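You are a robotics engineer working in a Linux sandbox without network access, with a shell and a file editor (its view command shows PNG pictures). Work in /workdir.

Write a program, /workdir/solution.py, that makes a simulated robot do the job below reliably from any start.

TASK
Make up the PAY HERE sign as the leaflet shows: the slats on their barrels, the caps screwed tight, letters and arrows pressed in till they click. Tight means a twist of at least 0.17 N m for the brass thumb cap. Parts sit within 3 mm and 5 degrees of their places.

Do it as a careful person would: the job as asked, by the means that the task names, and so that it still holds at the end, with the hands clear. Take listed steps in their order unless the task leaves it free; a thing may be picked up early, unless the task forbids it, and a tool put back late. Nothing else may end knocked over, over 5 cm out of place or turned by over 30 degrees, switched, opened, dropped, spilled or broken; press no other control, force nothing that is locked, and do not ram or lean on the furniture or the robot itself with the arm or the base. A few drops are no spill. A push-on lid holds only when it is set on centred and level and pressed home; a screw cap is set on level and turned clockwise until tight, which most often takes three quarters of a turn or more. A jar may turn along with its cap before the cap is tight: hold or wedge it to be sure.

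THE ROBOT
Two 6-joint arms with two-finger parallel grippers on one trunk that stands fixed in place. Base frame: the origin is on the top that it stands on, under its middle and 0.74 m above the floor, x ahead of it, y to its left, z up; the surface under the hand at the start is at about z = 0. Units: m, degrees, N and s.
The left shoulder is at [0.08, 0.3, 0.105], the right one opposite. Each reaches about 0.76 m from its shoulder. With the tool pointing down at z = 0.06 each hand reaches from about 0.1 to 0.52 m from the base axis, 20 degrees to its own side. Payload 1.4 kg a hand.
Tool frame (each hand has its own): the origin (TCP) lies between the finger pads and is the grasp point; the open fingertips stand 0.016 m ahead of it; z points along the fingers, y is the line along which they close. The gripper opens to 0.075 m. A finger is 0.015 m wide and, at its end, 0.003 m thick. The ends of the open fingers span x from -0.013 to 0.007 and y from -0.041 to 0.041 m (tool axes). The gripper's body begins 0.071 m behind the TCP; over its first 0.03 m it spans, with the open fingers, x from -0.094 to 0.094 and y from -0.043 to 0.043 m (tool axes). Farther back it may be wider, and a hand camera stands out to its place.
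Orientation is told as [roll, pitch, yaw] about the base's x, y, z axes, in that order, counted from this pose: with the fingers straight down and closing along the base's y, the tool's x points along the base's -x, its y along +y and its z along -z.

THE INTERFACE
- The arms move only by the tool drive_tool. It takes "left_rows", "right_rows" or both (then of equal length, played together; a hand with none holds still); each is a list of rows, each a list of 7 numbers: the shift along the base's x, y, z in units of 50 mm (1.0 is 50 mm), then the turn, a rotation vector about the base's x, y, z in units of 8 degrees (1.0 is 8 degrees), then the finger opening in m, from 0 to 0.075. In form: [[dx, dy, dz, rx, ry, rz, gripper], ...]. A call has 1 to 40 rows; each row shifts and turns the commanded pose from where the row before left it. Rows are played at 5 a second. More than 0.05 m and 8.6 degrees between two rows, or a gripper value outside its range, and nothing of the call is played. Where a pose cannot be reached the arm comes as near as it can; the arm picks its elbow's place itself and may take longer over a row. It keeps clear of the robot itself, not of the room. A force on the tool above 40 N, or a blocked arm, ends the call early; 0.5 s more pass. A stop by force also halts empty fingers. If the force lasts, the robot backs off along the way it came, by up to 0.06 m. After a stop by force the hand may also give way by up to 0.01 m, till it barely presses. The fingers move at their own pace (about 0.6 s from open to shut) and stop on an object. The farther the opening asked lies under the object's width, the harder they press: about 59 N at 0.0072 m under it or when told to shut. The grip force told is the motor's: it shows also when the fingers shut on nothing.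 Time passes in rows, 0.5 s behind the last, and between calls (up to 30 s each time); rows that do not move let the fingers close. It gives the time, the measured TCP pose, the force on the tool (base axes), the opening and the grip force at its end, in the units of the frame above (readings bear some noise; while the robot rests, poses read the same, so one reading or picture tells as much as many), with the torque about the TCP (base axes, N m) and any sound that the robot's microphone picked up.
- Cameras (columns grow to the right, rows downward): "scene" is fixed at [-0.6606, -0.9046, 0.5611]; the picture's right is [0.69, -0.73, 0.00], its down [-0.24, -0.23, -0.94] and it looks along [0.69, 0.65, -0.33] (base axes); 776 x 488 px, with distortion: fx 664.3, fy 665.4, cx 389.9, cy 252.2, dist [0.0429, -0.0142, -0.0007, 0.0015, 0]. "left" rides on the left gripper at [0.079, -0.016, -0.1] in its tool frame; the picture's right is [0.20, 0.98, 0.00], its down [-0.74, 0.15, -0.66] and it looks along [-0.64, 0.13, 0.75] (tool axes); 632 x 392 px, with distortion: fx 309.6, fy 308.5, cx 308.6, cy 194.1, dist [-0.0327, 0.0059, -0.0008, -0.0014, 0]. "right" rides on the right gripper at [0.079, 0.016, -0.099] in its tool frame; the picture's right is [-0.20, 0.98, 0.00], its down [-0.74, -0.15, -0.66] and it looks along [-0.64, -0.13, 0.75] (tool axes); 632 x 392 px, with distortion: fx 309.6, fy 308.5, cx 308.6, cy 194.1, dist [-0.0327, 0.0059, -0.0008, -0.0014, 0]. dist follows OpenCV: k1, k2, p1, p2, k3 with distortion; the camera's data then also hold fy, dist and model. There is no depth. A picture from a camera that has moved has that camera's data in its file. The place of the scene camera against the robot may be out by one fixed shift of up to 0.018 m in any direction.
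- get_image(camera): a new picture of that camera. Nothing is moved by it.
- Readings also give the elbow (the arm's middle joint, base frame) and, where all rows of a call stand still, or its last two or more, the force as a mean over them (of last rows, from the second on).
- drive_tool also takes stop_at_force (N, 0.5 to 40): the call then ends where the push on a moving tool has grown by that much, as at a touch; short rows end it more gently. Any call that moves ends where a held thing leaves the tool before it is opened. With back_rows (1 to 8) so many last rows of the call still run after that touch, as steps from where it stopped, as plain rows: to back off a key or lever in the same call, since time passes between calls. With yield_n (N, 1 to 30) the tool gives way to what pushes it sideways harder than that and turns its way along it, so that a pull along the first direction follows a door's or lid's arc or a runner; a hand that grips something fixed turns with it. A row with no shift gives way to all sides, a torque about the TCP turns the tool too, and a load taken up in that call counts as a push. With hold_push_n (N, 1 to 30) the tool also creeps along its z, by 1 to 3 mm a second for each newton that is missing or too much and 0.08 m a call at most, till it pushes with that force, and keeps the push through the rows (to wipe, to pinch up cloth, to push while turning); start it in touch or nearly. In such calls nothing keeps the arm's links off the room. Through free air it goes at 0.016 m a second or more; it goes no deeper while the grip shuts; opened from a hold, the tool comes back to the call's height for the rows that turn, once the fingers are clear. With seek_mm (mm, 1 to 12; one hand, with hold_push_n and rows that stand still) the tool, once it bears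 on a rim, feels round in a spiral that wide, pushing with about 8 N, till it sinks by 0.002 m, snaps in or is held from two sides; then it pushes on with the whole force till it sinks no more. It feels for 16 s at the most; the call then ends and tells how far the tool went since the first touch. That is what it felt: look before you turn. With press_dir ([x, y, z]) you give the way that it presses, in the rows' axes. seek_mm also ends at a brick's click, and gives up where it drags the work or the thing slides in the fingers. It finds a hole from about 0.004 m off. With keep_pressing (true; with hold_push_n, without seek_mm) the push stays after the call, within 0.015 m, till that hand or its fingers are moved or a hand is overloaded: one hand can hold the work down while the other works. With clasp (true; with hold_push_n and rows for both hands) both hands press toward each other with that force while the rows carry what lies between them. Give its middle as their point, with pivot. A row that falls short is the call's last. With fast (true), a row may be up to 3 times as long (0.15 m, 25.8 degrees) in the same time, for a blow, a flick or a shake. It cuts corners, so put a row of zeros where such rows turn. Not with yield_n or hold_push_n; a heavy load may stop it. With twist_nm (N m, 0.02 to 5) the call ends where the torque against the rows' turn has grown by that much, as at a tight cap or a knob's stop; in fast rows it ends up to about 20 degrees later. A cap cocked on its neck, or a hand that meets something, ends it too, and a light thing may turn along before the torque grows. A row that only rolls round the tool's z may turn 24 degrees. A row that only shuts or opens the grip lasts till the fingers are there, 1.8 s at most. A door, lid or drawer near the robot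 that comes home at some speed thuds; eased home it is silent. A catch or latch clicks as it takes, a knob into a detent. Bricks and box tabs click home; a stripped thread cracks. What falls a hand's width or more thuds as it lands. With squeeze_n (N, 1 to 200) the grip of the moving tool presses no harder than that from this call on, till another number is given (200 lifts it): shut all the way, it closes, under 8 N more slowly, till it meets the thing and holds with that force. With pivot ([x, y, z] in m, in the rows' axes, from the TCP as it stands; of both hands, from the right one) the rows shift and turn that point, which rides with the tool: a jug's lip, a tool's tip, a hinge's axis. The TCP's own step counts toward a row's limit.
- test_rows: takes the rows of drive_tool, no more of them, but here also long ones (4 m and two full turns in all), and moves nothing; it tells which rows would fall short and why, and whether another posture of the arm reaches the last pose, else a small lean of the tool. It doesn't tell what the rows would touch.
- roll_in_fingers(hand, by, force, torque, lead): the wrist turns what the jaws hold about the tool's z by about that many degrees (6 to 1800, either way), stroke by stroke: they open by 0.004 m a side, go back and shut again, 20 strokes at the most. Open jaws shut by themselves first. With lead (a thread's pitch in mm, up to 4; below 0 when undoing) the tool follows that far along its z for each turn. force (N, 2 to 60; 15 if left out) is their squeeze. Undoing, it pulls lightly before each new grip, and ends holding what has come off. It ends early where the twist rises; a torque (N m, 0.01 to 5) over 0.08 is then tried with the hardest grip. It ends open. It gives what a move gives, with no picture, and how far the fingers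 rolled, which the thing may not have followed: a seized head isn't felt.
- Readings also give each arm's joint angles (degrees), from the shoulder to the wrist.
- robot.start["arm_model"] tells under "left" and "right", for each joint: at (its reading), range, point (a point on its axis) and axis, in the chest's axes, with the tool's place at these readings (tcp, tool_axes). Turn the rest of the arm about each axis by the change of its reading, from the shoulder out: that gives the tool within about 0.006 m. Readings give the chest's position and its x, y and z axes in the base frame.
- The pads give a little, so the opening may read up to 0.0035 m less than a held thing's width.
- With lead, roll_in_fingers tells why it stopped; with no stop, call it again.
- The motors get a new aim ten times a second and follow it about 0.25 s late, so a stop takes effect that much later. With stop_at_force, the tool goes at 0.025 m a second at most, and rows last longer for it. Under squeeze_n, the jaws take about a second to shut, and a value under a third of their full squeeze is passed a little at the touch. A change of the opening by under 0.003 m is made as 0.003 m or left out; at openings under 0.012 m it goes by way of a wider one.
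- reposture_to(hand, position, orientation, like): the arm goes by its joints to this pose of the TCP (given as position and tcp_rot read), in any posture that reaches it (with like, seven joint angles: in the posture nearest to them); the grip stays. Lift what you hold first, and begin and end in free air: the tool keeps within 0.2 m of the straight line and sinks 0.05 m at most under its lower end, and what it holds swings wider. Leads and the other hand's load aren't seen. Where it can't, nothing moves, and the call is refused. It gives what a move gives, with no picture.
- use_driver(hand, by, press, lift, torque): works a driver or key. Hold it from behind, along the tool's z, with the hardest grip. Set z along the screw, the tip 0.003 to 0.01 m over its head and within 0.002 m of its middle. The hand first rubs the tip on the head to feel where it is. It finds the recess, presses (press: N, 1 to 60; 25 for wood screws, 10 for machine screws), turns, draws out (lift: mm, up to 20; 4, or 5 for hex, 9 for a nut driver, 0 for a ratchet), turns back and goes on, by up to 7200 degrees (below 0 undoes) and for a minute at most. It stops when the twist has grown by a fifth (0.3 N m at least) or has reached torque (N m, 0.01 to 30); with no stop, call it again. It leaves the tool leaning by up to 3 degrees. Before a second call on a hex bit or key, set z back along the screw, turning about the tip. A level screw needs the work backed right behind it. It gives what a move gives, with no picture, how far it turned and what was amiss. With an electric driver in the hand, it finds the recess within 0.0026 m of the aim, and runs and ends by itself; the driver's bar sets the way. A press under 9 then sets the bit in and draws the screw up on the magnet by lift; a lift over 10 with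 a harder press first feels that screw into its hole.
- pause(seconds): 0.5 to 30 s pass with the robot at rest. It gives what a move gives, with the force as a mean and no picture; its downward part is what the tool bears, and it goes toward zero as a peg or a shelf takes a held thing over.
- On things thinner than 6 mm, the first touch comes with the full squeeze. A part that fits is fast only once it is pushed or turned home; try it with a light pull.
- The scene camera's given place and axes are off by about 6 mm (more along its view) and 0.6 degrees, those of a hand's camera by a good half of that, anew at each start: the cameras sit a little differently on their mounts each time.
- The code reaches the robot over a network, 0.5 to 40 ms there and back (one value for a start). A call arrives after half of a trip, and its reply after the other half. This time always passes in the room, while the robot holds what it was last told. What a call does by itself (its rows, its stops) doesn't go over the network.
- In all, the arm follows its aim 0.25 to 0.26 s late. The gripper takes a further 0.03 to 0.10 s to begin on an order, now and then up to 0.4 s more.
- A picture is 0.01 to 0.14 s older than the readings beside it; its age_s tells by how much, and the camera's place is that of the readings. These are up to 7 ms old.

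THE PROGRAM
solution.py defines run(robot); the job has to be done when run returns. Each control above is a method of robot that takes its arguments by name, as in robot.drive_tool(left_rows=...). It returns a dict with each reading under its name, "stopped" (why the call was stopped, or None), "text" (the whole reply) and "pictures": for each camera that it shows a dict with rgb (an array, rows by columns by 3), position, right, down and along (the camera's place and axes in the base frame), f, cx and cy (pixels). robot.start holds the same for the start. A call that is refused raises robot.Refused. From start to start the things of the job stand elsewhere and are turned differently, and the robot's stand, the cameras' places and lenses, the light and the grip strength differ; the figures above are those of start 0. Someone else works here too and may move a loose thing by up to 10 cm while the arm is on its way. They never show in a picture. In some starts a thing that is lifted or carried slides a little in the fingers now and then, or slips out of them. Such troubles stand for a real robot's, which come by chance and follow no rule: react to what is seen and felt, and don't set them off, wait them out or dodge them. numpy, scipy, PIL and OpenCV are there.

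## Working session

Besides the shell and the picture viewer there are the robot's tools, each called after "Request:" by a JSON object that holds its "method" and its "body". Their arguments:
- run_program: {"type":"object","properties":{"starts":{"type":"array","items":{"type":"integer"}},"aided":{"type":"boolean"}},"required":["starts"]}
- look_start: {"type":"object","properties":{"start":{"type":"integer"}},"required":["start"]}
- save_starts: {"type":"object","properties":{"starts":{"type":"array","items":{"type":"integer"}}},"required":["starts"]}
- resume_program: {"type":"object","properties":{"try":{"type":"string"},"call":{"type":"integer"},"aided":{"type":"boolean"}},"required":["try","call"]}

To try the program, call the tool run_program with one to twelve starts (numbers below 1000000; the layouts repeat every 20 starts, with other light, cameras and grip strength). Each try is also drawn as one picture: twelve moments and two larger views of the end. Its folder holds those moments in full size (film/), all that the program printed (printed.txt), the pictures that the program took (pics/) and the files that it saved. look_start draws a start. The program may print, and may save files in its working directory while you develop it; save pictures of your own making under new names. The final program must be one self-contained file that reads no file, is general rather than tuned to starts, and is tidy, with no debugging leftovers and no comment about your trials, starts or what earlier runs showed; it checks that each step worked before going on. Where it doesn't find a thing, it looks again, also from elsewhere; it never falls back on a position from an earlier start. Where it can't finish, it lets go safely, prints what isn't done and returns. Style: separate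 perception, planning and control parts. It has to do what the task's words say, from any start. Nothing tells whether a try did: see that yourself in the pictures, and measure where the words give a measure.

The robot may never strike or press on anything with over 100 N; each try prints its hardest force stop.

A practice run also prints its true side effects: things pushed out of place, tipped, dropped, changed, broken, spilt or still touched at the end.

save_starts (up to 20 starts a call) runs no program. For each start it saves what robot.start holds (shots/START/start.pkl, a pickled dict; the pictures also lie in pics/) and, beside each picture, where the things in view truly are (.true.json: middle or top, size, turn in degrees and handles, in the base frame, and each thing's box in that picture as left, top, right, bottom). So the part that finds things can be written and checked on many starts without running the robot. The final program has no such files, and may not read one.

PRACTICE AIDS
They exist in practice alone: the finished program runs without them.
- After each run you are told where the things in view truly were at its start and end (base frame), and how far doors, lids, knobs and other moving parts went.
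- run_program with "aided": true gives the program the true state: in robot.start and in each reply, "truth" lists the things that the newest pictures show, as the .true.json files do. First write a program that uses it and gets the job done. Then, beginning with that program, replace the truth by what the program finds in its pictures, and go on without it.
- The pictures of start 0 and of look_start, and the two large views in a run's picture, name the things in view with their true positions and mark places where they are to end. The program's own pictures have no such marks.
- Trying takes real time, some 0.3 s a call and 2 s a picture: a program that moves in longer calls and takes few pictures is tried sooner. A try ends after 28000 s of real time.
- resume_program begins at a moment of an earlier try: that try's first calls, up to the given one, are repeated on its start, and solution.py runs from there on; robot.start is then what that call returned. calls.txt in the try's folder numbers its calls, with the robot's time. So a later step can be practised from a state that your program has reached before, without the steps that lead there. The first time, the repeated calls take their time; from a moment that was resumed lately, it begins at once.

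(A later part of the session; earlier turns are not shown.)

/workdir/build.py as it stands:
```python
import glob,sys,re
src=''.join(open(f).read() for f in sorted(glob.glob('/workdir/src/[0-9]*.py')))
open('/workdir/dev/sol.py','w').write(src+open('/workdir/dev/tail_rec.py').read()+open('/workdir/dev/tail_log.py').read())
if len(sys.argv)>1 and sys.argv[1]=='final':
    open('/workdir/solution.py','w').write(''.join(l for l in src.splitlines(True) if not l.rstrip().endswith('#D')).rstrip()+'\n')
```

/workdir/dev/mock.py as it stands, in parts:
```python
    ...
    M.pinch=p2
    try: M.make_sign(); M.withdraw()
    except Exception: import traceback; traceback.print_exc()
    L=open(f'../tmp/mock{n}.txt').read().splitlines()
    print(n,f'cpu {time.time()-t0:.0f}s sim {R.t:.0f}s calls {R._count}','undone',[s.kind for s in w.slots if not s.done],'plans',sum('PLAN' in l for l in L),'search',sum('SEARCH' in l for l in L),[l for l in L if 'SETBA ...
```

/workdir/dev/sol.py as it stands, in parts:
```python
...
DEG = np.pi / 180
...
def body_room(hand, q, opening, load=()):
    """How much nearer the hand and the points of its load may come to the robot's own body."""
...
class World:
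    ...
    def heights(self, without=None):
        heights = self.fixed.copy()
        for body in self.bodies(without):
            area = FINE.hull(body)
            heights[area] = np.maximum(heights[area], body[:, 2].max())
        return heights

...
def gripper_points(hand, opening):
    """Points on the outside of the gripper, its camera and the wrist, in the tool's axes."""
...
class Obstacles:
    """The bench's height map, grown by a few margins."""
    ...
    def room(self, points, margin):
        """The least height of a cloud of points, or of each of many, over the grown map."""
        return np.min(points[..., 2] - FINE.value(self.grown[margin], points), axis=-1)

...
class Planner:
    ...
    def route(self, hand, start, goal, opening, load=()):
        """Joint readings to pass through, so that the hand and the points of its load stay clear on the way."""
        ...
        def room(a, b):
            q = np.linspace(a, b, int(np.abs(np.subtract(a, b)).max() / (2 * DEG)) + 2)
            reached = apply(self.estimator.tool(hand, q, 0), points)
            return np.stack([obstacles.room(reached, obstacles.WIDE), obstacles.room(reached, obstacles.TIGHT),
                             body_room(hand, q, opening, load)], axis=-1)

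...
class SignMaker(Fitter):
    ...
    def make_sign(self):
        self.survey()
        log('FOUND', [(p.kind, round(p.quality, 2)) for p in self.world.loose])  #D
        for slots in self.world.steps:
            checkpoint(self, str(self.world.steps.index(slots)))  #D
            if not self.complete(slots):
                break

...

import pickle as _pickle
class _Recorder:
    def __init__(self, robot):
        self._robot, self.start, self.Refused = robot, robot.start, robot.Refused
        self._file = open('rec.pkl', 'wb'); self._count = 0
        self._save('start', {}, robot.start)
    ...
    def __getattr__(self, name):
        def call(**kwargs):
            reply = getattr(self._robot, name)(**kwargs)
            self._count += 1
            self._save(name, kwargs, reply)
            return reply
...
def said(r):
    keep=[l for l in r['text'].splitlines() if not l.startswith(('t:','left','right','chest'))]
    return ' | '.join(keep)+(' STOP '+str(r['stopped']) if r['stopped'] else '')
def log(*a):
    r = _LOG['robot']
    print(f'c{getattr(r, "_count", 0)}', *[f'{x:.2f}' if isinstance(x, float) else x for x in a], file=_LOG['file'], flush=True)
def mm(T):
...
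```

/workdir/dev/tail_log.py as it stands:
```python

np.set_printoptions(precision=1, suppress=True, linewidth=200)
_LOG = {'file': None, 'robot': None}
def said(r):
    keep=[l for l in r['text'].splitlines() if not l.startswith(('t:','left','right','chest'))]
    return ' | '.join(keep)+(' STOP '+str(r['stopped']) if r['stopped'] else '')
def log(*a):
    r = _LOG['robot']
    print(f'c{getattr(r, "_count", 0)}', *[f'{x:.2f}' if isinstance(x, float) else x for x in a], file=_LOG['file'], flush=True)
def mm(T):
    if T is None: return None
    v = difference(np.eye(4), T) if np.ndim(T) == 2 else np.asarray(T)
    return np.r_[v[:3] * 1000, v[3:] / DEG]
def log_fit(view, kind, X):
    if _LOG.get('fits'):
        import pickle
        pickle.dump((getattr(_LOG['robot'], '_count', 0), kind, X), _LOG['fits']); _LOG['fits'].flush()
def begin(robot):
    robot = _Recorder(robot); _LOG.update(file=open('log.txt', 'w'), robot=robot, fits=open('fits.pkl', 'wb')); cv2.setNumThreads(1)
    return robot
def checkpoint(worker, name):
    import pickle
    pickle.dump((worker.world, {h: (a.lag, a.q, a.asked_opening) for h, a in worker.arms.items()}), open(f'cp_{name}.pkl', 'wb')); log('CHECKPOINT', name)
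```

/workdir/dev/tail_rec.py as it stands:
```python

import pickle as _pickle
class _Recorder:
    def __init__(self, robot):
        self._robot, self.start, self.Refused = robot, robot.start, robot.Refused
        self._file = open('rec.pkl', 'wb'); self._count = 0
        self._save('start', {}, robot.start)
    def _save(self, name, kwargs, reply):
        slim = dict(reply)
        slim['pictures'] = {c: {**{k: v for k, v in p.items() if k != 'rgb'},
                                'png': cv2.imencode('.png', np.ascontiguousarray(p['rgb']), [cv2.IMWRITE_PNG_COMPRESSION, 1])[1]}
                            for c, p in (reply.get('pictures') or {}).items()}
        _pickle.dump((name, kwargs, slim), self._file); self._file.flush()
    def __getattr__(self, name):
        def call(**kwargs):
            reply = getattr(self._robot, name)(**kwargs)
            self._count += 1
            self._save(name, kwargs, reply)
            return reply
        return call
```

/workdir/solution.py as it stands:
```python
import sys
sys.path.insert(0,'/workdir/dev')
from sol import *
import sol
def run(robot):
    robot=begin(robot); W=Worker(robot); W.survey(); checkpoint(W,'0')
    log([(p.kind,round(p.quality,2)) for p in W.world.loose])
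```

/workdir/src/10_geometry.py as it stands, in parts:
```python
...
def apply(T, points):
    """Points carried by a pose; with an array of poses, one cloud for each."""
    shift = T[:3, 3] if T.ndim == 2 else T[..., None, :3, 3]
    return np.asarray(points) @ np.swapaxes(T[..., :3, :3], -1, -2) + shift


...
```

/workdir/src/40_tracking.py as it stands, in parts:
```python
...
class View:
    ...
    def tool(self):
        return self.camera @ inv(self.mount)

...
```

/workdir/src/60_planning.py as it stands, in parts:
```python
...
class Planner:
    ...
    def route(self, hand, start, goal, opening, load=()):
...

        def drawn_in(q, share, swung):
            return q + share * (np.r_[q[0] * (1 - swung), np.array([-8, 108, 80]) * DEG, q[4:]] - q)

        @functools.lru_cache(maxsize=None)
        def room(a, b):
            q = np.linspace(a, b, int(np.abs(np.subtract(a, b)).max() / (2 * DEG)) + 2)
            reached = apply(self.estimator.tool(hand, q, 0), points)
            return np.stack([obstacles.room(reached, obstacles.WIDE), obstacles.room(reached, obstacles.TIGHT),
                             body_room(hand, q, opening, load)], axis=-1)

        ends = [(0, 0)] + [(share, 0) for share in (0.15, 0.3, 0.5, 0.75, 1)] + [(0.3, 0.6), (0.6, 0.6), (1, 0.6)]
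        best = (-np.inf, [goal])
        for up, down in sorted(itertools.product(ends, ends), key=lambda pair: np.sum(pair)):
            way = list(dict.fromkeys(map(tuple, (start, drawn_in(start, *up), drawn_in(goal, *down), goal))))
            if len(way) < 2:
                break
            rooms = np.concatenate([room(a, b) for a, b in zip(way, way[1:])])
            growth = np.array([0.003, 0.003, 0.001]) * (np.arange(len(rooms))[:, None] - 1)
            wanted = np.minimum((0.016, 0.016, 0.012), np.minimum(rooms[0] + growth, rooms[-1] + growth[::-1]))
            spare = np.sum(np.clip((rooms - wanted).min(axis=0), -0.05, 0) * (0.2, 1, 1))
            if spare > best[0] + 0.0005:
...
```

```bash
cd /workdir/dev && grep -B4 -A3 "spare -50" ../tmp/mock0.txt | cut -c1-150;  grep -B2 -A1 "spare -[15]" ../tmp/mock17.txt | cut -c1-150; grep SEARCH ../tmp/mock9.txt | head -30 | cut -c1-120
```

```text
c208   at grasp [ 0.    0.01  0.   -0.    0.   -0.  ] F [ 0.5 -0.4 -0.6]
c209   gripped 25.00 of 25.00 [ 0.    0.01  0.   -0.    0.   -0.  ] F [ 0.5 -0.4 -0.6]
c210   feel cap [ 0. -0.  0.  0.  0.  0.]  w 25.00
c210   set down at [450.  100.   14.5   0.    0.   60. ]
c210 route right spare -50.00
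c211   feel cap [ 0. -0.  0.  0.  0.  0.]  w 25.00
c213   down [-0.  0. -3.  0.  0. -0.] F [ 0.5 -0.4 -0.6]
c215 PLAN cap [450.  100.   14.5] slot 6 left cost 0.39 final tilt 0.00 w 25.00 
c320   pressed 18 [-0. -0.  2. -0.  0.  0.] F [-0.7  0.6  0.8] True
c322 PLAN Y [610.14 427.18  18.26] slot 13 left cost 17.37 STAGED tilt 20.00 w 44.00 ROUGH
c322 route left spare -50.00
c326   at grasp [ 0. -0. -0.  0.  0. -0.] F [-0.7  0.6  0.8]
--
c328   feel Y [-0.  0.  0.  0.  0.  0.]  w 44.00
c328   set down at [450. 180.  20.   0.   0.  60.]
c328 route left spare -50.00
c329   feel Y [-0.  0.  0.  0.  0.  0.]  w 44.00
--
c338   gripped 44.00 of 44.00 [-0.21  0.06  0.05 -0.01 -0.   -0.03] F [-0.7  0.6  0.8]
c339   feel Y [0. 0. 0. 0. 0. 0.]  w 44.00
c339 route left spare -18.93
c340   feel Y [0. 0. 0. 0. 0. 0.]  w 44.00
c2 SEARCH {'A'} left [ 80. -14. 114.  80.  35. 110.] doubt 226.47
c3 SEARCH {'A'} right [ -80.    4.   98.   80.  -35. -110.] doubt 168.22
c5 SEARCH {'A'} right [ -80.  -14.  114.   80.  -35. -110.] doubt 116.71
c6 SEARCH {'A'} right [ -20.   40.   54.   85.  -35. -110.] doubt 103.19
c7 SEARCH {'A'} right [80. 22. 78. 83. 35. 55.] doubt 93.15
c8 SEARCH {'A'} left [ 60.  22.  78.  83.  35. 110.] doubt 83.52
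c10 SEARCH {'A'} left [  0.  22.  78.  83.  35. 110.] doubt 70.11
c11 SEARCH {'A'} left [ 20.  40.  54.  85.  35. 110.] doubt 58.68
c12 SEARCH {'A'} left [ 80.   4.  98.  80.  35. 110.] doubt 51.63
c13 SEARCH {'A'} left [-20.  22.  78.  83.  35. 110.] doubt 45.32
c14 SEARCH {'A'} right [  20.   40.   54.   85.  -35. -110.] doubt 39.96
c16 SEARCH {'A'} right [ -40.   22.   78.   83.  -35. -110.] doubt 32.62
c17 SEARCH {'A'} right [ -80.    4.   98.   80.  -35. -110.] doubt 25.45
c18 SEARCH {'A'} right [   0.   40.   54.   85.  -35. -110.] doubt 21.85
c19 SEARCH {'A'} right [ 80. -14. 114.  80.  35.  55.] doubt 19.02
c20 SEARCH {'A'} left [ 40.  22.  78.  83.  35. 110.] doubt 16.23
c22 SEARCH {'A'} left [-20.  22.  78.  83.  35. 110.] doubt 12.78
c23 SEARCH {'A'} left [ 80. -14. 114.  80.  35. 110.] doubt 11.46
c37 SEARCH {'A'} right [-80.  40.  54.  85.   0.   0.] doubt 10.16
c324 SEARCH {'A'} left [-40. -14. 114.  80.  35. 110.] doubt 1352.00
c325 SEARCH {'A'} left [-60.  22.  78.  83. -35. -55.] doubt 1209.84
c326 SEARCH {'A'} left [ 40.   4.  98.  80.  35. 110.] doubt 1078.85
c327 SEARCH {'A'} left [-40.  40.  54.  85. -35. -55.] doubt 955.22
c328 SEARCH {'A'} left [  0.  22.  78.  83.  35. 110.] doubt 856.17
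c329 SEARCH {'A'} right [ -20.    4.   98.   80.  -35. -110.] doubt 766.75
c331 SEARCH {'A'} right [ -60.    4.   98.   80.  -35. -110.] doubt 641.83
c332 SEARCH {'A'} right [  20.   22.   78.   83.  -35. -110.] doubt 558.33
c333 SEARCH {'A'} right [80. 22. 78. 83. 35. 55.] doubt 481.47
c334 SEARCH {'A'} right [ 60.  40.  54.  85. -35. -55.] doubt 422.23
c335 SEARCH {'A'} left [ 80.   4.  98.  80.  35. 110.] doubt 377.32
```

```bash
cd /workdir/dev && python3 - <<'E'
s=open('mock.py').read()
s=s.replace("    try: M.make_sign()","""    route=M.planner.route
    def r2(hand,a,b,opening,load=()):
        way=route(hand,a,b,opening,load); ob=Obstacles(w.heights()); pts=np.vstack([gripper_points(hand,round(opening,2)),*load]); Q=[a]+way
        q=np.vstack([np.linspace(x,y,40) for x,y in zip(Q,Q[1:])]); room=ob.room(apply(w.estimator.tool(hand,q,0),pts),ob.TIGHT); br=body_room(hand,q,opening,load)
        if room.min()<0.002 or br.min()<0.002:
            print('  route',n,hand,f'room {room.min()*1000:.0f} at {room.argmin()}/{len(q)} body {br.min()*1000:.0f} at {br.argmin()}',[np.round(x/DEG).astype(int).tolist() for x in Q]); pickle.dump((w,hand,a,b,opening,load),open(f'../tmp/route_{n}_{R._count}.pkl','wb'))
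        return way
    M.planner.route=r2
    try: M.make_sign()""").replace(",[l.split()[-1] for l in L if 'route' in l]","")
open('mock.py','w').write(s)
E
rm -f ../tmp/route_*; (python3 mock.py "range(0,20,2)" > ../tmp/m1.txt 2>&1 &); python3 mock.py "[1,3,5,7,11,13,15,17,19]" 2>&1 | cut -c1-250; sleep 20; cut -c1-250 ../tmp/m1.txt
```

```text
1 cpu 32s sim 1059s calls 350 undone [] plans 21 search 0 []
Traceback (most recent call last):
  File "/workdir/dev/mock.py", line 45, in <module>
    try: M.make_sign(); M.withdraw()
         ~~~~~~~~~~~^^
  File "/workdir/dev/sol.py", line 2249, in make_sign
    if not self.complete(slots):
           ~~~~~~~~~~~~~^^^^^^^
  File "/workdir/dev/sol.py", line 2234, in complete
    self.carry_out(*plan)
    ~~~~~~~~~~~~~~^^^^^^^
  File "/workdir/dev/sol.py", line 2211, in carry_out
    self.set_down()
    ~~~~~~~~~~~~~^^
  File "/workdir/dev/sol.py", line 1993, in set_down
    self.travel(hold.tool_for(raised(place, LIFT)))
    ~~~~~~~~~~~^^^^^^^^^^^^^^^^^^^^^^^^^^^^^^^^^^^^
  File "/workdir/dev/sol.py", line 1894, in travel
    way = self.planner.route(arm.hand, arm.q, q, max(arm.opening, opening or 0), load)
  File "/workdir/dev/mock.py", line 42, in r2
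    print('  route',n,hand,f'room {room.min()*1000:.0f} at {room.argmin()}/{len(q)} body {br.min()*1000:.0f} at {br.argmin()}',[np.round(x/DEG).astype(int).tolist() for x in Q]); pickle.dump((w,hand,a,b,opening,load),open(f'../tmp/route_{n}_{R._count
                                                                                                                                                                                   ~~~~~~~~~~~^^^^^^^^^^^^^^^^^^^^^^^^^^^^^^^^^^^^^^^^^^^^^^^^^^^^^^^^^^^^
_pickle.PicklingError: Can't pickle <function <lambda> at 0x7f09e91de5c0>: attribute lookup <lambda> on __main__ failed
  route 3 left room 18 at 0/80 body -1 at 0 [[-44, -28, 142, 65, -1, -25], [-44, -13, 117, 76, -1, -25], [-66, -10, 131, 58, -2, 54]]
3 cpu 47s sim 1140s calls 377 undone ['H'] plans 24 search 0 []
Traceback (most recent call last):
  File "/workdir/dev/mock.py", line 45, in <module>
    try: M.make_sign(); M.withdraw()
         ~~~~~~~~~~~^^
  File "/workdir/dev/sol.py", line 2249, in make_sign
    if not self.complete(slots):
           ~~~~~~~~~~~~~^^^^^^^
  File "/workdir/dev/sol.py", line 2234, in complete
    self.carry_out(*plan)
    ~~~~~~~~~~~~~~^^^^^^^
  File "/workdir/dev/sol.py", line 2207, in carry_out
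    self.mount(carry.goal)
    ~~~~~~~~~~^^^^^^^^^^^^
  File "/workdir/dev/sol.py", line 2179, in mount
    self.engage()
    ~~~~~~~~~~~^^
  File "/workdir/dev/sol.py", line 2064, in engage
    self.travel(hold.tool_for(raised(self.world.place_of(hold.slot), lead + 0.012)))
    ~~~~~~~~~~~^^^^^^^^^^^^^^^^^^^^^^^^^^^^^^^^^^^^^^^^^^^^^^^^^^^^^^^^^^^^^^^^^^^^^
  File "/workdir/dev/sol.py", line 1894, in travel
    way = self.planner.route(arm.hand, arm.q, q, max(arm.opening, opening or 0), load)
  File "/workdir/dev/mock.py", line 42, in r2
    print('  route',n,hand,f'room {room.min()*1000:.0f} at {room.argmin()}/{len(q)} body {br.min()*1000:.0f} at {br.argmin()}',[np.round(x/DEG).astype(int).tolist() for x in Q]); pickle.dump((w,hand,a,b,opening,load),open(f'../tmp/route_{n}_{R._count
                                                                                                                                                                                   ~~~~~~~~~~~^^^^^^^^^^^^^^^^^^^^^^^^^^^^^^^^^^^^^^^^^^^^^^^^^^^^^^^^^^^^
_pickle.PicklingError: Can't pickle <function <lambda> at 0x7f09e91de7a0>: attribute lookup <lambda> on __main__ failed
  route 5 left room -2 at 59/120 body 105 at 60 [[-13, 26, 89, 50, -1, -11], [-13, 21, 92, 54, -1, -11], [-33, 16, 89, 76, 0, 52], [-40, 26, 80, 75, 0, 52]]
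5 cpu 27s sim 928s calls 307 undone ['Y', 'H', 'E', 'R', 'E'] plans 17 search 0 []
7 cpu 51s sim 1141s calls 380 undone [] plans 23 search 0 []
11 cpu 71s sim 1175s calls 399 undone [] plans 25 search 0 []
13 cpu 49s sim 1001s calls 381 undone [] plans 23 search 0 []
15 cpu 76s sim 1100s calls 400 undone [] plans 25 search 0 []
Traceback (most recent call last):
  File "/workdir/dev/mock.py", line 45, in <module>
    try: M.make_sign(); M.withdraw()
         ~~~~~~~~~~~^^
  File "/workdir/dev/sol.py", line 2249, in make_sign
    if not self.complete(slots):
           ~~~~~~~~~~~~~^^^^^^^
  File "/workdir/dev/sol.py", line 2234, in complete
    self.carry_out(*plan)
    ~~~~~~~~~~~~~~^^^^^^^
  File "/workdir/dev/sol.py", line 2204, in carry_out
    self.pinch(part, slot, carry.grasp)
    ~~~~~~~~~~^^^^^^^^^^^^^^^^^^^^^^^^^
  File "/workdir/dev/mock.py", line 35, in p2
    def p2(part,slot,g): R.width=g.width; R.turned=0; pinch(part,slot,g)
                                                      ~~~~~^^^^^^^^^^^^^
  File "/workdir/dev/sol.py", line 1956, in pinch
    self.travel(self.planner.reachable_above(arm.hand, part.pose @ grasp.offset, 0.05, grasp.opening), grasp.opening)
    ~~~~~~~~~~~^^^^^^^^^^^^^^^^^^^^^^^^^^^^^^^^^^^^^^^^^^^^^^^^^^^^^^^^^^^^^^^^^^^^^^^^^^^^^^^^^^^^^^^^^^^^^^^^^^^^^^
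  File "/workdir/dev/sol.py", line 1894, in travel
    way = self.planner.route(arm.hand, arm.q, q, max(arm.opening, opening or 0), load)
  File "/workdir/dev/mock.py", line 42, in r2
    print('  route',n,hand,f'room {room.min()*1000:.0f} at {room.argmin()}/{len(q)} body {br.min()*1000:.0f} at {br.argmin()}',[np.round(x/DEG).astype(int).tolist() for x in Q]); pickle.dump((w,hand,a,b,opening,load),open(f'../tmp/route_{n}_{R._count
                                                                                                                                                                                   ~~~~~~~~~~~^^^^^^^^^^^^^^^^^^^^^^^^^^^^^^^^^^^^^^^^^^^^^^^^^^^^^^^^^^^^
_pickle.PicklingError: Can't pickle <function <lambda> at 0x7f09e91ddee0>: attribute lookup <lambda> on __main__ failed
  route 17 left room -81 at 48/80 body 121 at 0 [[-7, 2, 104, 68, -20, 82], [15, 40, 59, 51, -12, 16], [15, 48, 51, 46, -12, 16]]
17 cpu 71s sim 1043s calls 322 undone ['Y', 'arrow', 'H', 'E', 'R', 'E'] plans 18 search 18 []
Traceback (most recent call last):
  File "/workdir/dev/mock.py", line 45, in <module>
    try: M.make_sign(); M.withdraw()
         ~~~~~~~~~~~^^
  File "/workdir/dev/sol.py", line 2249, in make_sign
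    if not self.complete(slots):
           ~~~~~~~~~~~~~^^^^^^^
  File "/workdir/dev/sol.py", line 2234, in complete
    self.carry_out(*plan)
    ~~~~~~~~~~~~~~^^^^^^^
  File "/workdir/dev/sol.py", line 2207, in carry_out
    self.mount(carry.goal)
    ~~~~~~~~~~^^^^^^^^^^^^
  File "/workdir/dev/sol.py", line 2179, in mount
    self.engage()
    ~~~~~~~~~~~^^
  File "/workdir/dev/sol.py", line 2064, in engage
    self.travel(hold.tool_for(raised(self.world.place_of(hold.slot), lead + 0.012)))
    ~~~~~~~~~~~^^^^^^^^^^^^^^^^^^^^^^^^^^^^^^^^^^^^^^^^^^^^^^^^^^^^^^^^^^^^^^^^^^^^^
  File "/workdir/dev/sol.py", line 1894, in travel
    way = self.planner.route(arm.hand, arm.q, q, max(arm.opening, opening or 0), load)
  File "/workdir/dev/mock.py", line 42, in r2
    print('  route',n,hand,f'room {room.min()*1000:.0f} at {room.argmin()}/{len(q)} body {br.min()*1000:.0f} at {br.argmin()}',[np.round(x/DEG).astype(int).tolist() for x in Q]); pickle.dump((w,hand,a,b,opening,load),open(f'../tmp/route_{n}_{R._count
                                                                                                                                                                                   ~~~~~~~~~~~^^^^^^^^^^^^^^^^^^^^^^^^^^^^^^^^^^^^^^^^^^^^^^^^^^^^^^^^^^^^
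_pickle.PicklingError: Can't pickle <function <lambda> at 0x7f09e91de7a0>: attribute lookup <lambda> on __main__ failed
  route 19 left room 12 at 79/80 body 0 at 0 [[57, -27, 142, 68, 0, -27], [-45, 16, 88, 78, -1, -46], [-45, 27, 80, 77, -1, -46]]
19 cpu 61s sim 1162s calls 381 undone ['H'] plans 24 search 0 []
Traceback (most recent call last):
  File "/workdir/dev/mock.py", line 45, in <module>
    try: M.make_sign(); M.withdraw()
         ~~~~~~~~~~~^^
  File "/workdir/dev/sol.py", line 2249, in make_sign
    if not self.complete(slots):
           ~~~~~~~~~~~~~^^^^^^^
  File "/workdir/dev/sol.py", line 2234, in complete
    self.carry_out(*plan)
    ~~~~~~~~~~~~~~^^^^^^^
  File "/workdir/dev/sol.py", line 2211, in carry_out
    self.set_down()
    ~~~~~~~~~~~~~^^
  File "/workdir/dev/sol.py", line 1993, in set_down
    self.travel(hold.tool_for(raised(place, LIFT)))
    ~~~~~~~~~~~^^^^^^^^^^^^^^^^^^^^^^^^^^^^^^^^^^^^
  File "/workdir/dev/sol.py", line 1894, in travel
    way = self.planner.route(arm.hand, arm.q, q, max(arm.opening, opening or 0), load)
  File "/workdir/dev/mock.py", line 42, in r2
    print('  route',n,hand,f'room {room.min()*1000:.0f} at {room.argmin()}/{len(q)} body {br.min()*1000:.0f} at {br.argmin()}',[np.round(x/DEG).astype(int).tolist() for x in Q]); pickle.dump((w,hand,a,b,opening,load),open(f'../tmp/route_{n}_{R._count
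                                                                                                                                                                                   ~~~~~~~~~~~^^^^^^^^^^^^^^^^^^^^^^^^^^^^^^^^^^^^^^^^^^^^^^^^^^^^^^^^^^^^
_pickle.PicklingError: Can't pickle <function <lambda> at 0x7fa5c6fddd00>: attribute lookup <lambda> on __main__ failed
  route 0 right room -86 at 54/80 body 121 at 3 [[-2, 59, 38, 57, 10, -8], [-2, 39, 59, 64, 10, -8], [42, 61, 32, 68, 21, -44]]
0 cpu 20s sim 584s calls 210 undone ['cap', 'arrow', 'P', 'A', 'Y', 'arrow', 'H', 'E', 'R', 'E'] plans 11 search 0 []
Traceback (most recent call last):
  File "/workdir/dev/mock.py", line 45, in <module>
    try: M.make_sign(); M.withdraw()
         ~~~~~~~~~~~^^
  File "/workdir/dev/sol.py", line 2249, in make_sign
    if not self.complete(slots):
           ~~~~~~~~~~~~~^^^^^^^
  File "/workdir/dev/sol.py", line 2234, in complete
    self.carry_out(*plan)
    ~~~~~~~~~~~~~~^^^^^^^
  File "/workdir/dev/sol.py", line 2211, in carry_out
    self.set_down()
    ~~~~~~~~~~~~~^^
  File "/workdir/dev/sol.py", line 1993, in set_down
    self.travel(hold.tool_for(raised(place, LIFT)))
    ~~~~~~~~~~~^^^^^^^^^^^^^^^^^^^^^^^^^^^^^^^^^^^^
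  File "/workdir/dev/sol.py", line 1894, in travel
    way = self.planner.route(arm.hand, arm.q, q, max(arm.opening, opening or 0), load)
  File "/workdir/dev/mock.py", line 42, in r2
    print('  route',n,hand,f'room {room.min()*1000:.0f} at {room.argmin()}/{len(q)} body {br.min()*1000:.0f} at {br.argmin()}',[np.round(x/DEG).astype(int).tolist() for x in Q]); pickle.dump((w,hand,a,b,opening,load),open(f'../tmp/route_{n}_{R._count
                                                                                                                                                                                   ~~~~~~~~~~~^^^^^^^^^^^^^^^^^^^^^^^^^^^^^^^^^^^^^^^^^^^^^^^^^^^^^^^^^^^^
_pickle.PicklingError: Can't pickle <function <lambda> at 0x7fa5c4c57f60>: attribute lookup <lambda> on __main__ failed
  route 2 left room 21 at 0/120 body -4 at 0 [[55, 3, 128, 73, 1, -1], [55, 1, 125, 74, 1, -1], [-28, -6, 121, 73, -18, -42], [-28, -4, 134, 67, -18, -42]]
2 cpu 58s sim 922s calls 329 undone ['arrow', 'H', 'E', 'R', 'E'] plans 19 search 0 []
4 cpu 60s sim 1129s calls 378 undone [] plans 24 search 0 []
Traceback (most recent call last):
  File "/workdir/dev/mock.py", line 45, in <module>
    try: M.make_sign(); M.withdraw()
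         ~~~~~~~~~~~^^
  File "/workdir/dev/sol.py", line 2249, in make_sign
    if not self.complete(slots):
           ~~~~~~~~~~~~~^^^^^^^
  File "/workdir/dev/sol.py", line 2234, in complete
    self.carry_out(*plan)
    ~~~~~~~~~~~~~~^^^^^^^
  File "/workdir/dev/sol.py", line 2211, in carry_out
    self.set_down()
    ~~~~~~~~~~~~~^^
  File "/workdir/dev/sol.py", line 1993, in set_down
    self.travel(hold.tool_for(raised(place, LIFT)))
    ~~~~~~~~~~~^^^^^^^^^^^^^^^^^^^^^^^^^^^^^^^^^^^^
  File "/workdir/dev/sol.py", line 1894, in travel
    way = self.planner.route(arm.hand, arm.q, q, max(arm.opening, opening or 0), load)
  File "/workdir/dev/mock.py", line 42, in r2
    print('  route',n,hand,f'room {room.min()*1000:.0f} at {room.argmin()}/{len(q)} body {br.min()*1000:.0f} at {br.argmin()}',[np.round(x/DEG).astype(int).tolist() for x in Q]); pickle.dump((w,hand,a,b,opening,load),open(f'../tmp/route_{n}_{R._count
                                                                                                                                                                                   ~~~~~~~~~~~^^^^^^^^^^^^^^^^^^^^^^^^^^^^^^^^^^^^^^^^^^^^^^^^^^^^^^^^^^^^
_pickle.PicklingError: Can't pickle <function <lambda> at 0x7fa5c4c57d80>: attribute lookup <lambda> on __main__ failed
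  route 6 right room -189 at 0/80 body 121 at 44 [[-4, 45, 67, 34, 14, -9], [-4, 29, 79, 48, 14, -9], [36, 45, 65, 48, 30, -49]]
6 cpu 16s sim 577s calls 196 undone ['cap', 'arrow', 'P', 'A', 'Y', 'arrow', 'H', 'E', 'R', 'E'] plans 10 search 0 []
8 cpu 59s sim 1126s calls 402 undone [] plans 24 search 0 []
Traceback (most recent call last):
  File "/workdir/dev/mock.py", line 45, in <module>
    try: M.make_sign(); M.withdraw()
         ~~~~~~~~~~~^^
  File "/workdir/dev/sol.py", line 2249, in make_sign
    if not self.complete(slots):
           ~~~~~~~~~~~~~^^^^^^^
  File "/workdir/dev/sol.py", line 2234, in complete
    self.carry_out(*plan)
    ~~~~~~~~~~~~~~^^^^^^^
  File "/workdir/dev/sol.py", line 2207, in carry_out
    self.mount(carry.goal)
    ~~~~~~~~~~^^^^^^^^^^^^
  File "/workdir/dev/sol.py", line 2179, in mount
    self.engage()
    ~~~~~~~~~~~^^
  File "/workdir/dev/sol.py", line 2064, in engage
    self.travel(hold.tool_for(raised(self.world.place_of(hold.slot), lead + 0.012)))
    ~~~~~~~~~~~^^^^^^^^^^^^^^^^^^^^^^^^^^^^^^^^^^^^^^^^^^^^^^^^^^^^^^^^^^^^^^^^^^^^^
  File "/workdir/dev/sol.py", line 1894, in travel
    way = self.planner.route(arm.hand, arm.q, q, max(arm.opening, opening or 0), load)
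  File "/workdir/dev/mock.py", line 42, in r2
    print('  route',n,hand,f'room {room.min()*1000:.0f} at {room.argmin()}/{len(q)} body {br.min()*1000:.0f} at {br.argmin()}',[np.round(x/DEG).astype(int).tolist() for x in Q]); pickle.dump((w,hand,a,b,opening,load),open(f'../tmp/route_{n}_{R._count
                                                                                                                                                                                   ~~~~~~~~~~~^^^^^^^^^^^^^^^^^^^^^^^^^^^^^^^^^^^^^^^^^^^^^^^^^^^^^^^^^^^^
_pickle.PicklingError: Can't pickle <function <lambda> at 0x7fa5c6fde0c0>: attribute lookup <lambda> on __main__ failed
  route 10 left room 12 at 79/80 body 0 at 0 [[-51, -30, 143, 65, -4, 42], [-57, 16, 88, 74, -4, 35], [-57, 26, 80, 71, -4, 35]]
10 cpu 34s sim 1053s calls 378 undone ['H'] plans 23 search 0 []
12 cpu 57s sim 1047s calls 378 undone [] plans 24 search 0 []
Traceback (most recent call last):
  File "/workdir/dev/mock.py", line 45, in <module>
    try: M.make_sign(); M.withdraw()
         ~~~~~~~~~~~^^
  File "/workdir/dev/sol.py", line 2249, in make_sign
    if not self.complete(slots):
           ~~~~~~~~~~~~~^^^^^^^
  File "/workdir/dev/sol.py", line 2234, in complete
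    self.carry_out(*plan)
    ~~~~~~~~~~~~~~^^^^^^^
  File "/workdir/dev/sol.py", line 2207, in carry_out
    self.mount(carry.goal)
    ~~~~~~~~~~^^^^^^^^^^^^
  File "/workdir/dev/sol.py", line 2179, in mount
    self.engage()
    ~~~~~~~~~~~^^
  File "/workdir/dev/sol.py", line 2064, in engage
    self.travel(hold.tool_for(raised(self.world.place_of(hold.slot), lead + 0.012)))
    ~~~~~~~~~~~^^^^^^^^^^^^^^^^^^^^^^^^^^^^^^^^^^^^^^^^^^^^^^^^^^^^^^^^^^^^^^^^^^^^^
  File "/workdir/dev/sol.py", line 1894, in travel
    way = self.planner.route(arm.hand, arm.q, q, max(arm.opening, opening or 0), load)
  File "/workdir/dev/mock.py", line 42, in r2
    print('  route',n,hand,f'room {room.min()*1000:.0f} at {room.argmin()}/{len(q)} body {br.min()*1000:.0f} at {br.argmin()}',[np.round(x/DEG).astype(int).tolist() for x in Q]); pickle.dump((w,hand,a,b,opening,load),open(f'../tmp/route_{n}_{R._count
                                                                                                                                                                                   ~~~~~~~~~~~^^^^^^^^^^^^^^^^^^^^^^^^^^^^^^^^^^^^^^^^^^^^^^^^^^^^^^^^^^^^
_pickle.PicklingError: Can't pickle <function <lambda> at 0x7fa5c4c57ec0>: attribute lookup <lambda> on __main__ failed
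  route 14 left room 12 at 119/120 body -3 at 0 [[93, -15, 135, 63, 0, -27], [93, -14, 131, 66, 0, -27], [-16, -2, 109, 75, 1, -15], [-16, 4, 109, 71, 1, -15]]
14 cpu 43s sim 989s calls 348 undone ['H', 'E', 'E'] plans 20 search 0 []
Traceback (most recent call last):
  File "/workdir/dev/mock.py", line 45, in <module>
    try: M.make_sign(); M.withdraw()
         ~~~~~~~~~~~^^
  File "/workdir/dev/sol.py", line 2249, in make_sign
    if not self.complete(slots):
           ~~~~~~~~~~~~~^^^^^^^
  File "/workdir/dev/sol.py", line 2234, in complete
    self.carry_out(*plan)
    ~~~~~~~~~~~~~~^^^^^^^
  File "/workdir/dev/sol.py", line 2211, in carry_out
    self.set_down()
    ~~~~~~~~~~~~~^^
  File "/workdir/dev/sol.py", line 1993, in set_down
    self.travel(hold.tool_for(raised(place, LIFT)))
    ~~~~~~~~~~~^^^^^^^^^^^^^^^^^^^^^^^^^^^^^^^^^^^^
  File "/workdir/dev/sol.py", line 1894, in travel
    way = self.planner.route(arm.hand, arm.q, q, max(arm.opening, opening or 0), load)
  File "/workdir/dev/mock.py", line 42, in r2
    print('  route',n,hand,f'room {room.min()*1000:.0f} at {room.argmin()}/{len(q)} body {br.min()*1000:.0f} at {br.argmin()}',[np.round(x/DEG).astype(int).tolist() for x in Q]); pickle.dump((w,hand,a,b,opening,load),open(f'../tmp/route_{n}_{R._count
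                                                                                                                                                                                   ~~~~~~~~~~~^^^^^^^^^^^^^^^^^^^^^^^^^^^^^^^^^^^^^^^^^^^^^^^^^^^^^^^^^^^^
_pickle.PicklingError: Can't pickle <function <lambda> at 0x7fa5c4d3c4a0>: attribute lookup <lambda> on __main__ failed
  route 16 left room 22 at 0/80 body -2 at 0 [[-66, -19, 138, 63, 3, -21], [-66, -14, 123, 72, 3, -21], [-74, -7, 128, 60, 2, 46]]
16 cpu 48s sim 1055s calls 378 undone ['E'] plans 23 search 0 []
Traceback (most recent call last):
  File "/workdir/dev/mock.py", line 45, in <module>
    try: M.make_sign(); M.withdraw()
         ~~~~~~~~~~~^^
  File "/workdir/dev/sol.py", line 2249, in make_sign
    if not self.complete(slots):
           ~~~~~~~~~~~~~^^^^^^^
  File "/workdir/dev/sol.py", line 2234, in complete
    self.carry_out(*plan)
    ~~~~~~~~~~~~~~^^^^^^^
  File "/workdir/dev/sol.py", line 2204, in carry_out
    self.pinch(part, slot, carry.grasp)
    ~~~~~~~~~~^^^^^^^^^^^^^^^^^^^^^^^^^
  File "/workdir/dev/mock.py", line 35, in p2
    def p2(part,slot,g): R.width=g.width; R.turned=0; pinch(part,slot,g)
                                                      ~~~~~^^^^^^^^^^^^^
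  File "/workdir/dev/sol.py", line 1956, in pinch
    self.travel(self.planner.reachable_above(arm.hand, part.pose @ grasp.offset, 0.05, grasp.opening), grasp.opening)
    ~~~~~~~~~~~^^^^^^^^^^^^^^^^^^^^^^^^^^^^^^^^^^^^^^^^^^^^^^^^^^^^^^^^^^^^^^^^^^^^^^^^^^^^^^^^^^^^^^^^^^^^^^^^^^^^^^
  File "/workdir/dev/sol.py", line 1894, in travel
    way = self.planner.route(arm.hand, arm.q, q, max(arm.opening, opening or 0), load)
  File "/workdir/dev/mock.py", line 42, in r2
    print('  route',n,hand,f'room {room.min()*1000:.0f} at {room.argmin()}/{len(q)} body {br.min()*1000:.0f} at {br.argmin()}',[np.round(x/DEG).astype(int).tolist() for x in Q]); pickle.dump((w,hand,a,b,opening,load),open(f'../tmp/route_{n}_{R._count
                                                                                                                                                                                   ~~~~~~~~~~~^^^^^^^^^^^^^^^^^^^^^^^^^^^^^^^^^^^^^^^^^^^^^^^^^^^^^^^^^^^^
_pickle.PicklingError: Can't pickle <function <lambda> at 0x7fa5c4d3c2c0>: attribute lookup <lambda> on __main__ failed
  route 18 left room -30 at 56/80 body 120 at 31 [[-24, 13, 94, 75, 0, 63], [14, 35, 61, 64, -8, 8], [14, 54, 41, 57, -8, 8]]
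18 cpu 53s sim 937s calls 302 undone ['A', 'H', 'E', 'R', 'E'] plans 18 search 0 []
```

```bash
cd /workdir && python3 - <<'E'
def sub(path, old, new, count=1):
    s=open(path).read(); assert s.count(old)>=1, (path, old[:60]); open(path,'w').write(s.replace(old,new,count))
P='src/60_planning.py'
sub(P,'''        def drawn_in(q, share, swung):
            return q + share * (np.r_[q[0] * (1 - swung), np.array([-8, 108, 80]) * DEG, q[4:]] - q)
''','''        def drawn_in(q, share, swung, aside):
            return q + share * (np.r_[q[0] * (1 - swung) + aside * DEG, np.array([-8, 108, 80]) * DEG, q[4:]] - q)
''')
sub(P,'''        ends = [(0, 0)] + [(share, 0) for share in (0.15, 0.3, 0.5, 0.75, 1)] + [(0.3, 0.6), (0.6, 0.6), (1, 0.6)]
''','''        ends = [(share, 0, 0) for share in (0, 0.15, 0.3, 0.5, 0.75, 1)] + [(share, 0.6, 0) for share in (0.3, 0.6, 1)]
        ends += [(share, 0, aside) for share in (0.55, 0.9) for aside in (-28, -14, 14, 28)]
''')
sub(P,'key=lambda pair: np.sum(pair)):','key=lambda pair: np.abs(pair).sum()):')
s=open('dev/mock.py').read()
a=s.index("; pickle.dump((w,hand"); b=s.index("\n",a); s=s[:a]+s[b:]
s=s.replace("br.min()<0.002","br.min()<min(0.002,br[0],br[-1])-0.001").replace("traceback.print_exc()","print(traceback.format_exc()[-300:])")
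open('dev/mock.py','w').write(s)
E
python3 build.py; cd dev; (python3 mock.py "[0,6,18]" > ../tmp/m1.txt 2>&1 &); python3 mock.py "[5,17,19]" 2>&1 | cut -c1-250; sleep 10; cut -c1-250 ../tmp/m1.txt
```

```text
  route 5 left room -0 at 20/80 body 88 at 51 [[-13, 26, 89, 50, -1, -11], [-5, 7, 99, 66, -1, -11], [-40, 26, 80, 75, 0, 52]]
5 cpu 44s sim 1065s calls 362 undone [] plans 21 search 0 []
17 cpu 82s sim 1357s calls 391 undone ['arrow', 'H', 'E', 'R', 'E'] plans 19 search 55 []
19 cpu 60s sim 1183s calls 388 undone [] plans 24 search 0 []
0 cpu 45s sim 1124s calls 405 undone [] plans 24 search 0 []
  route 6 right room -189 at 0/80 body 121 at 44 [[-4, 45, 67, 34, 14, -9], [-4, 29, 79, 48, 14, -9], [36, 45, 65, 48, 30, -49]]
6 cpu 31s sim 1081s calls 377 undone [] plans 22 search 0 []
18 cpu 58s sim 1117s calls 374 undone [] plans 23 search 0 []
```

```bash
cd /workdir && python3 - <<'E'
s=open('dev/tail_log.py').read()
s=s.replace("""    import pickle
    pickle.dump((worker.world, {h: (a.lag, a.q, a.asked_opening) for h, a in worker.arms.items()}), open(f'cp_{name}.pkl', 'wb')); log('CHECKPOINT', name)""","""    log('STEP', name)""")
s=s.replace("""    print(f'c{getattr(r, "_count", 0)}',""","""    print(f'c{getattr(r, "_count", 0)} t{getattr(r, "_t", 0):.0f}',""")
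s=s.replace("if not l.startswith(('t:','left','right','chest'))","if not l.startswith(('t:','left_','right_','chest','stops so','left joints','right joints','truth'))")
open('dev/tail_log.py','w').write(s)
s=open('dev/tail_rec.py').read()
s=s.replace("            self._count += 1\n","            self._count += 1; self._t = reply.get('t', getattr(self, '_t', 0))\n").replace("self._count = 0","self._count = 0; self._t = 0")
open('dev/tail_rec.py','w').write(s)
E
python3 build.py && cp dev/sol.py solution.py
```

```text
(no output)
```

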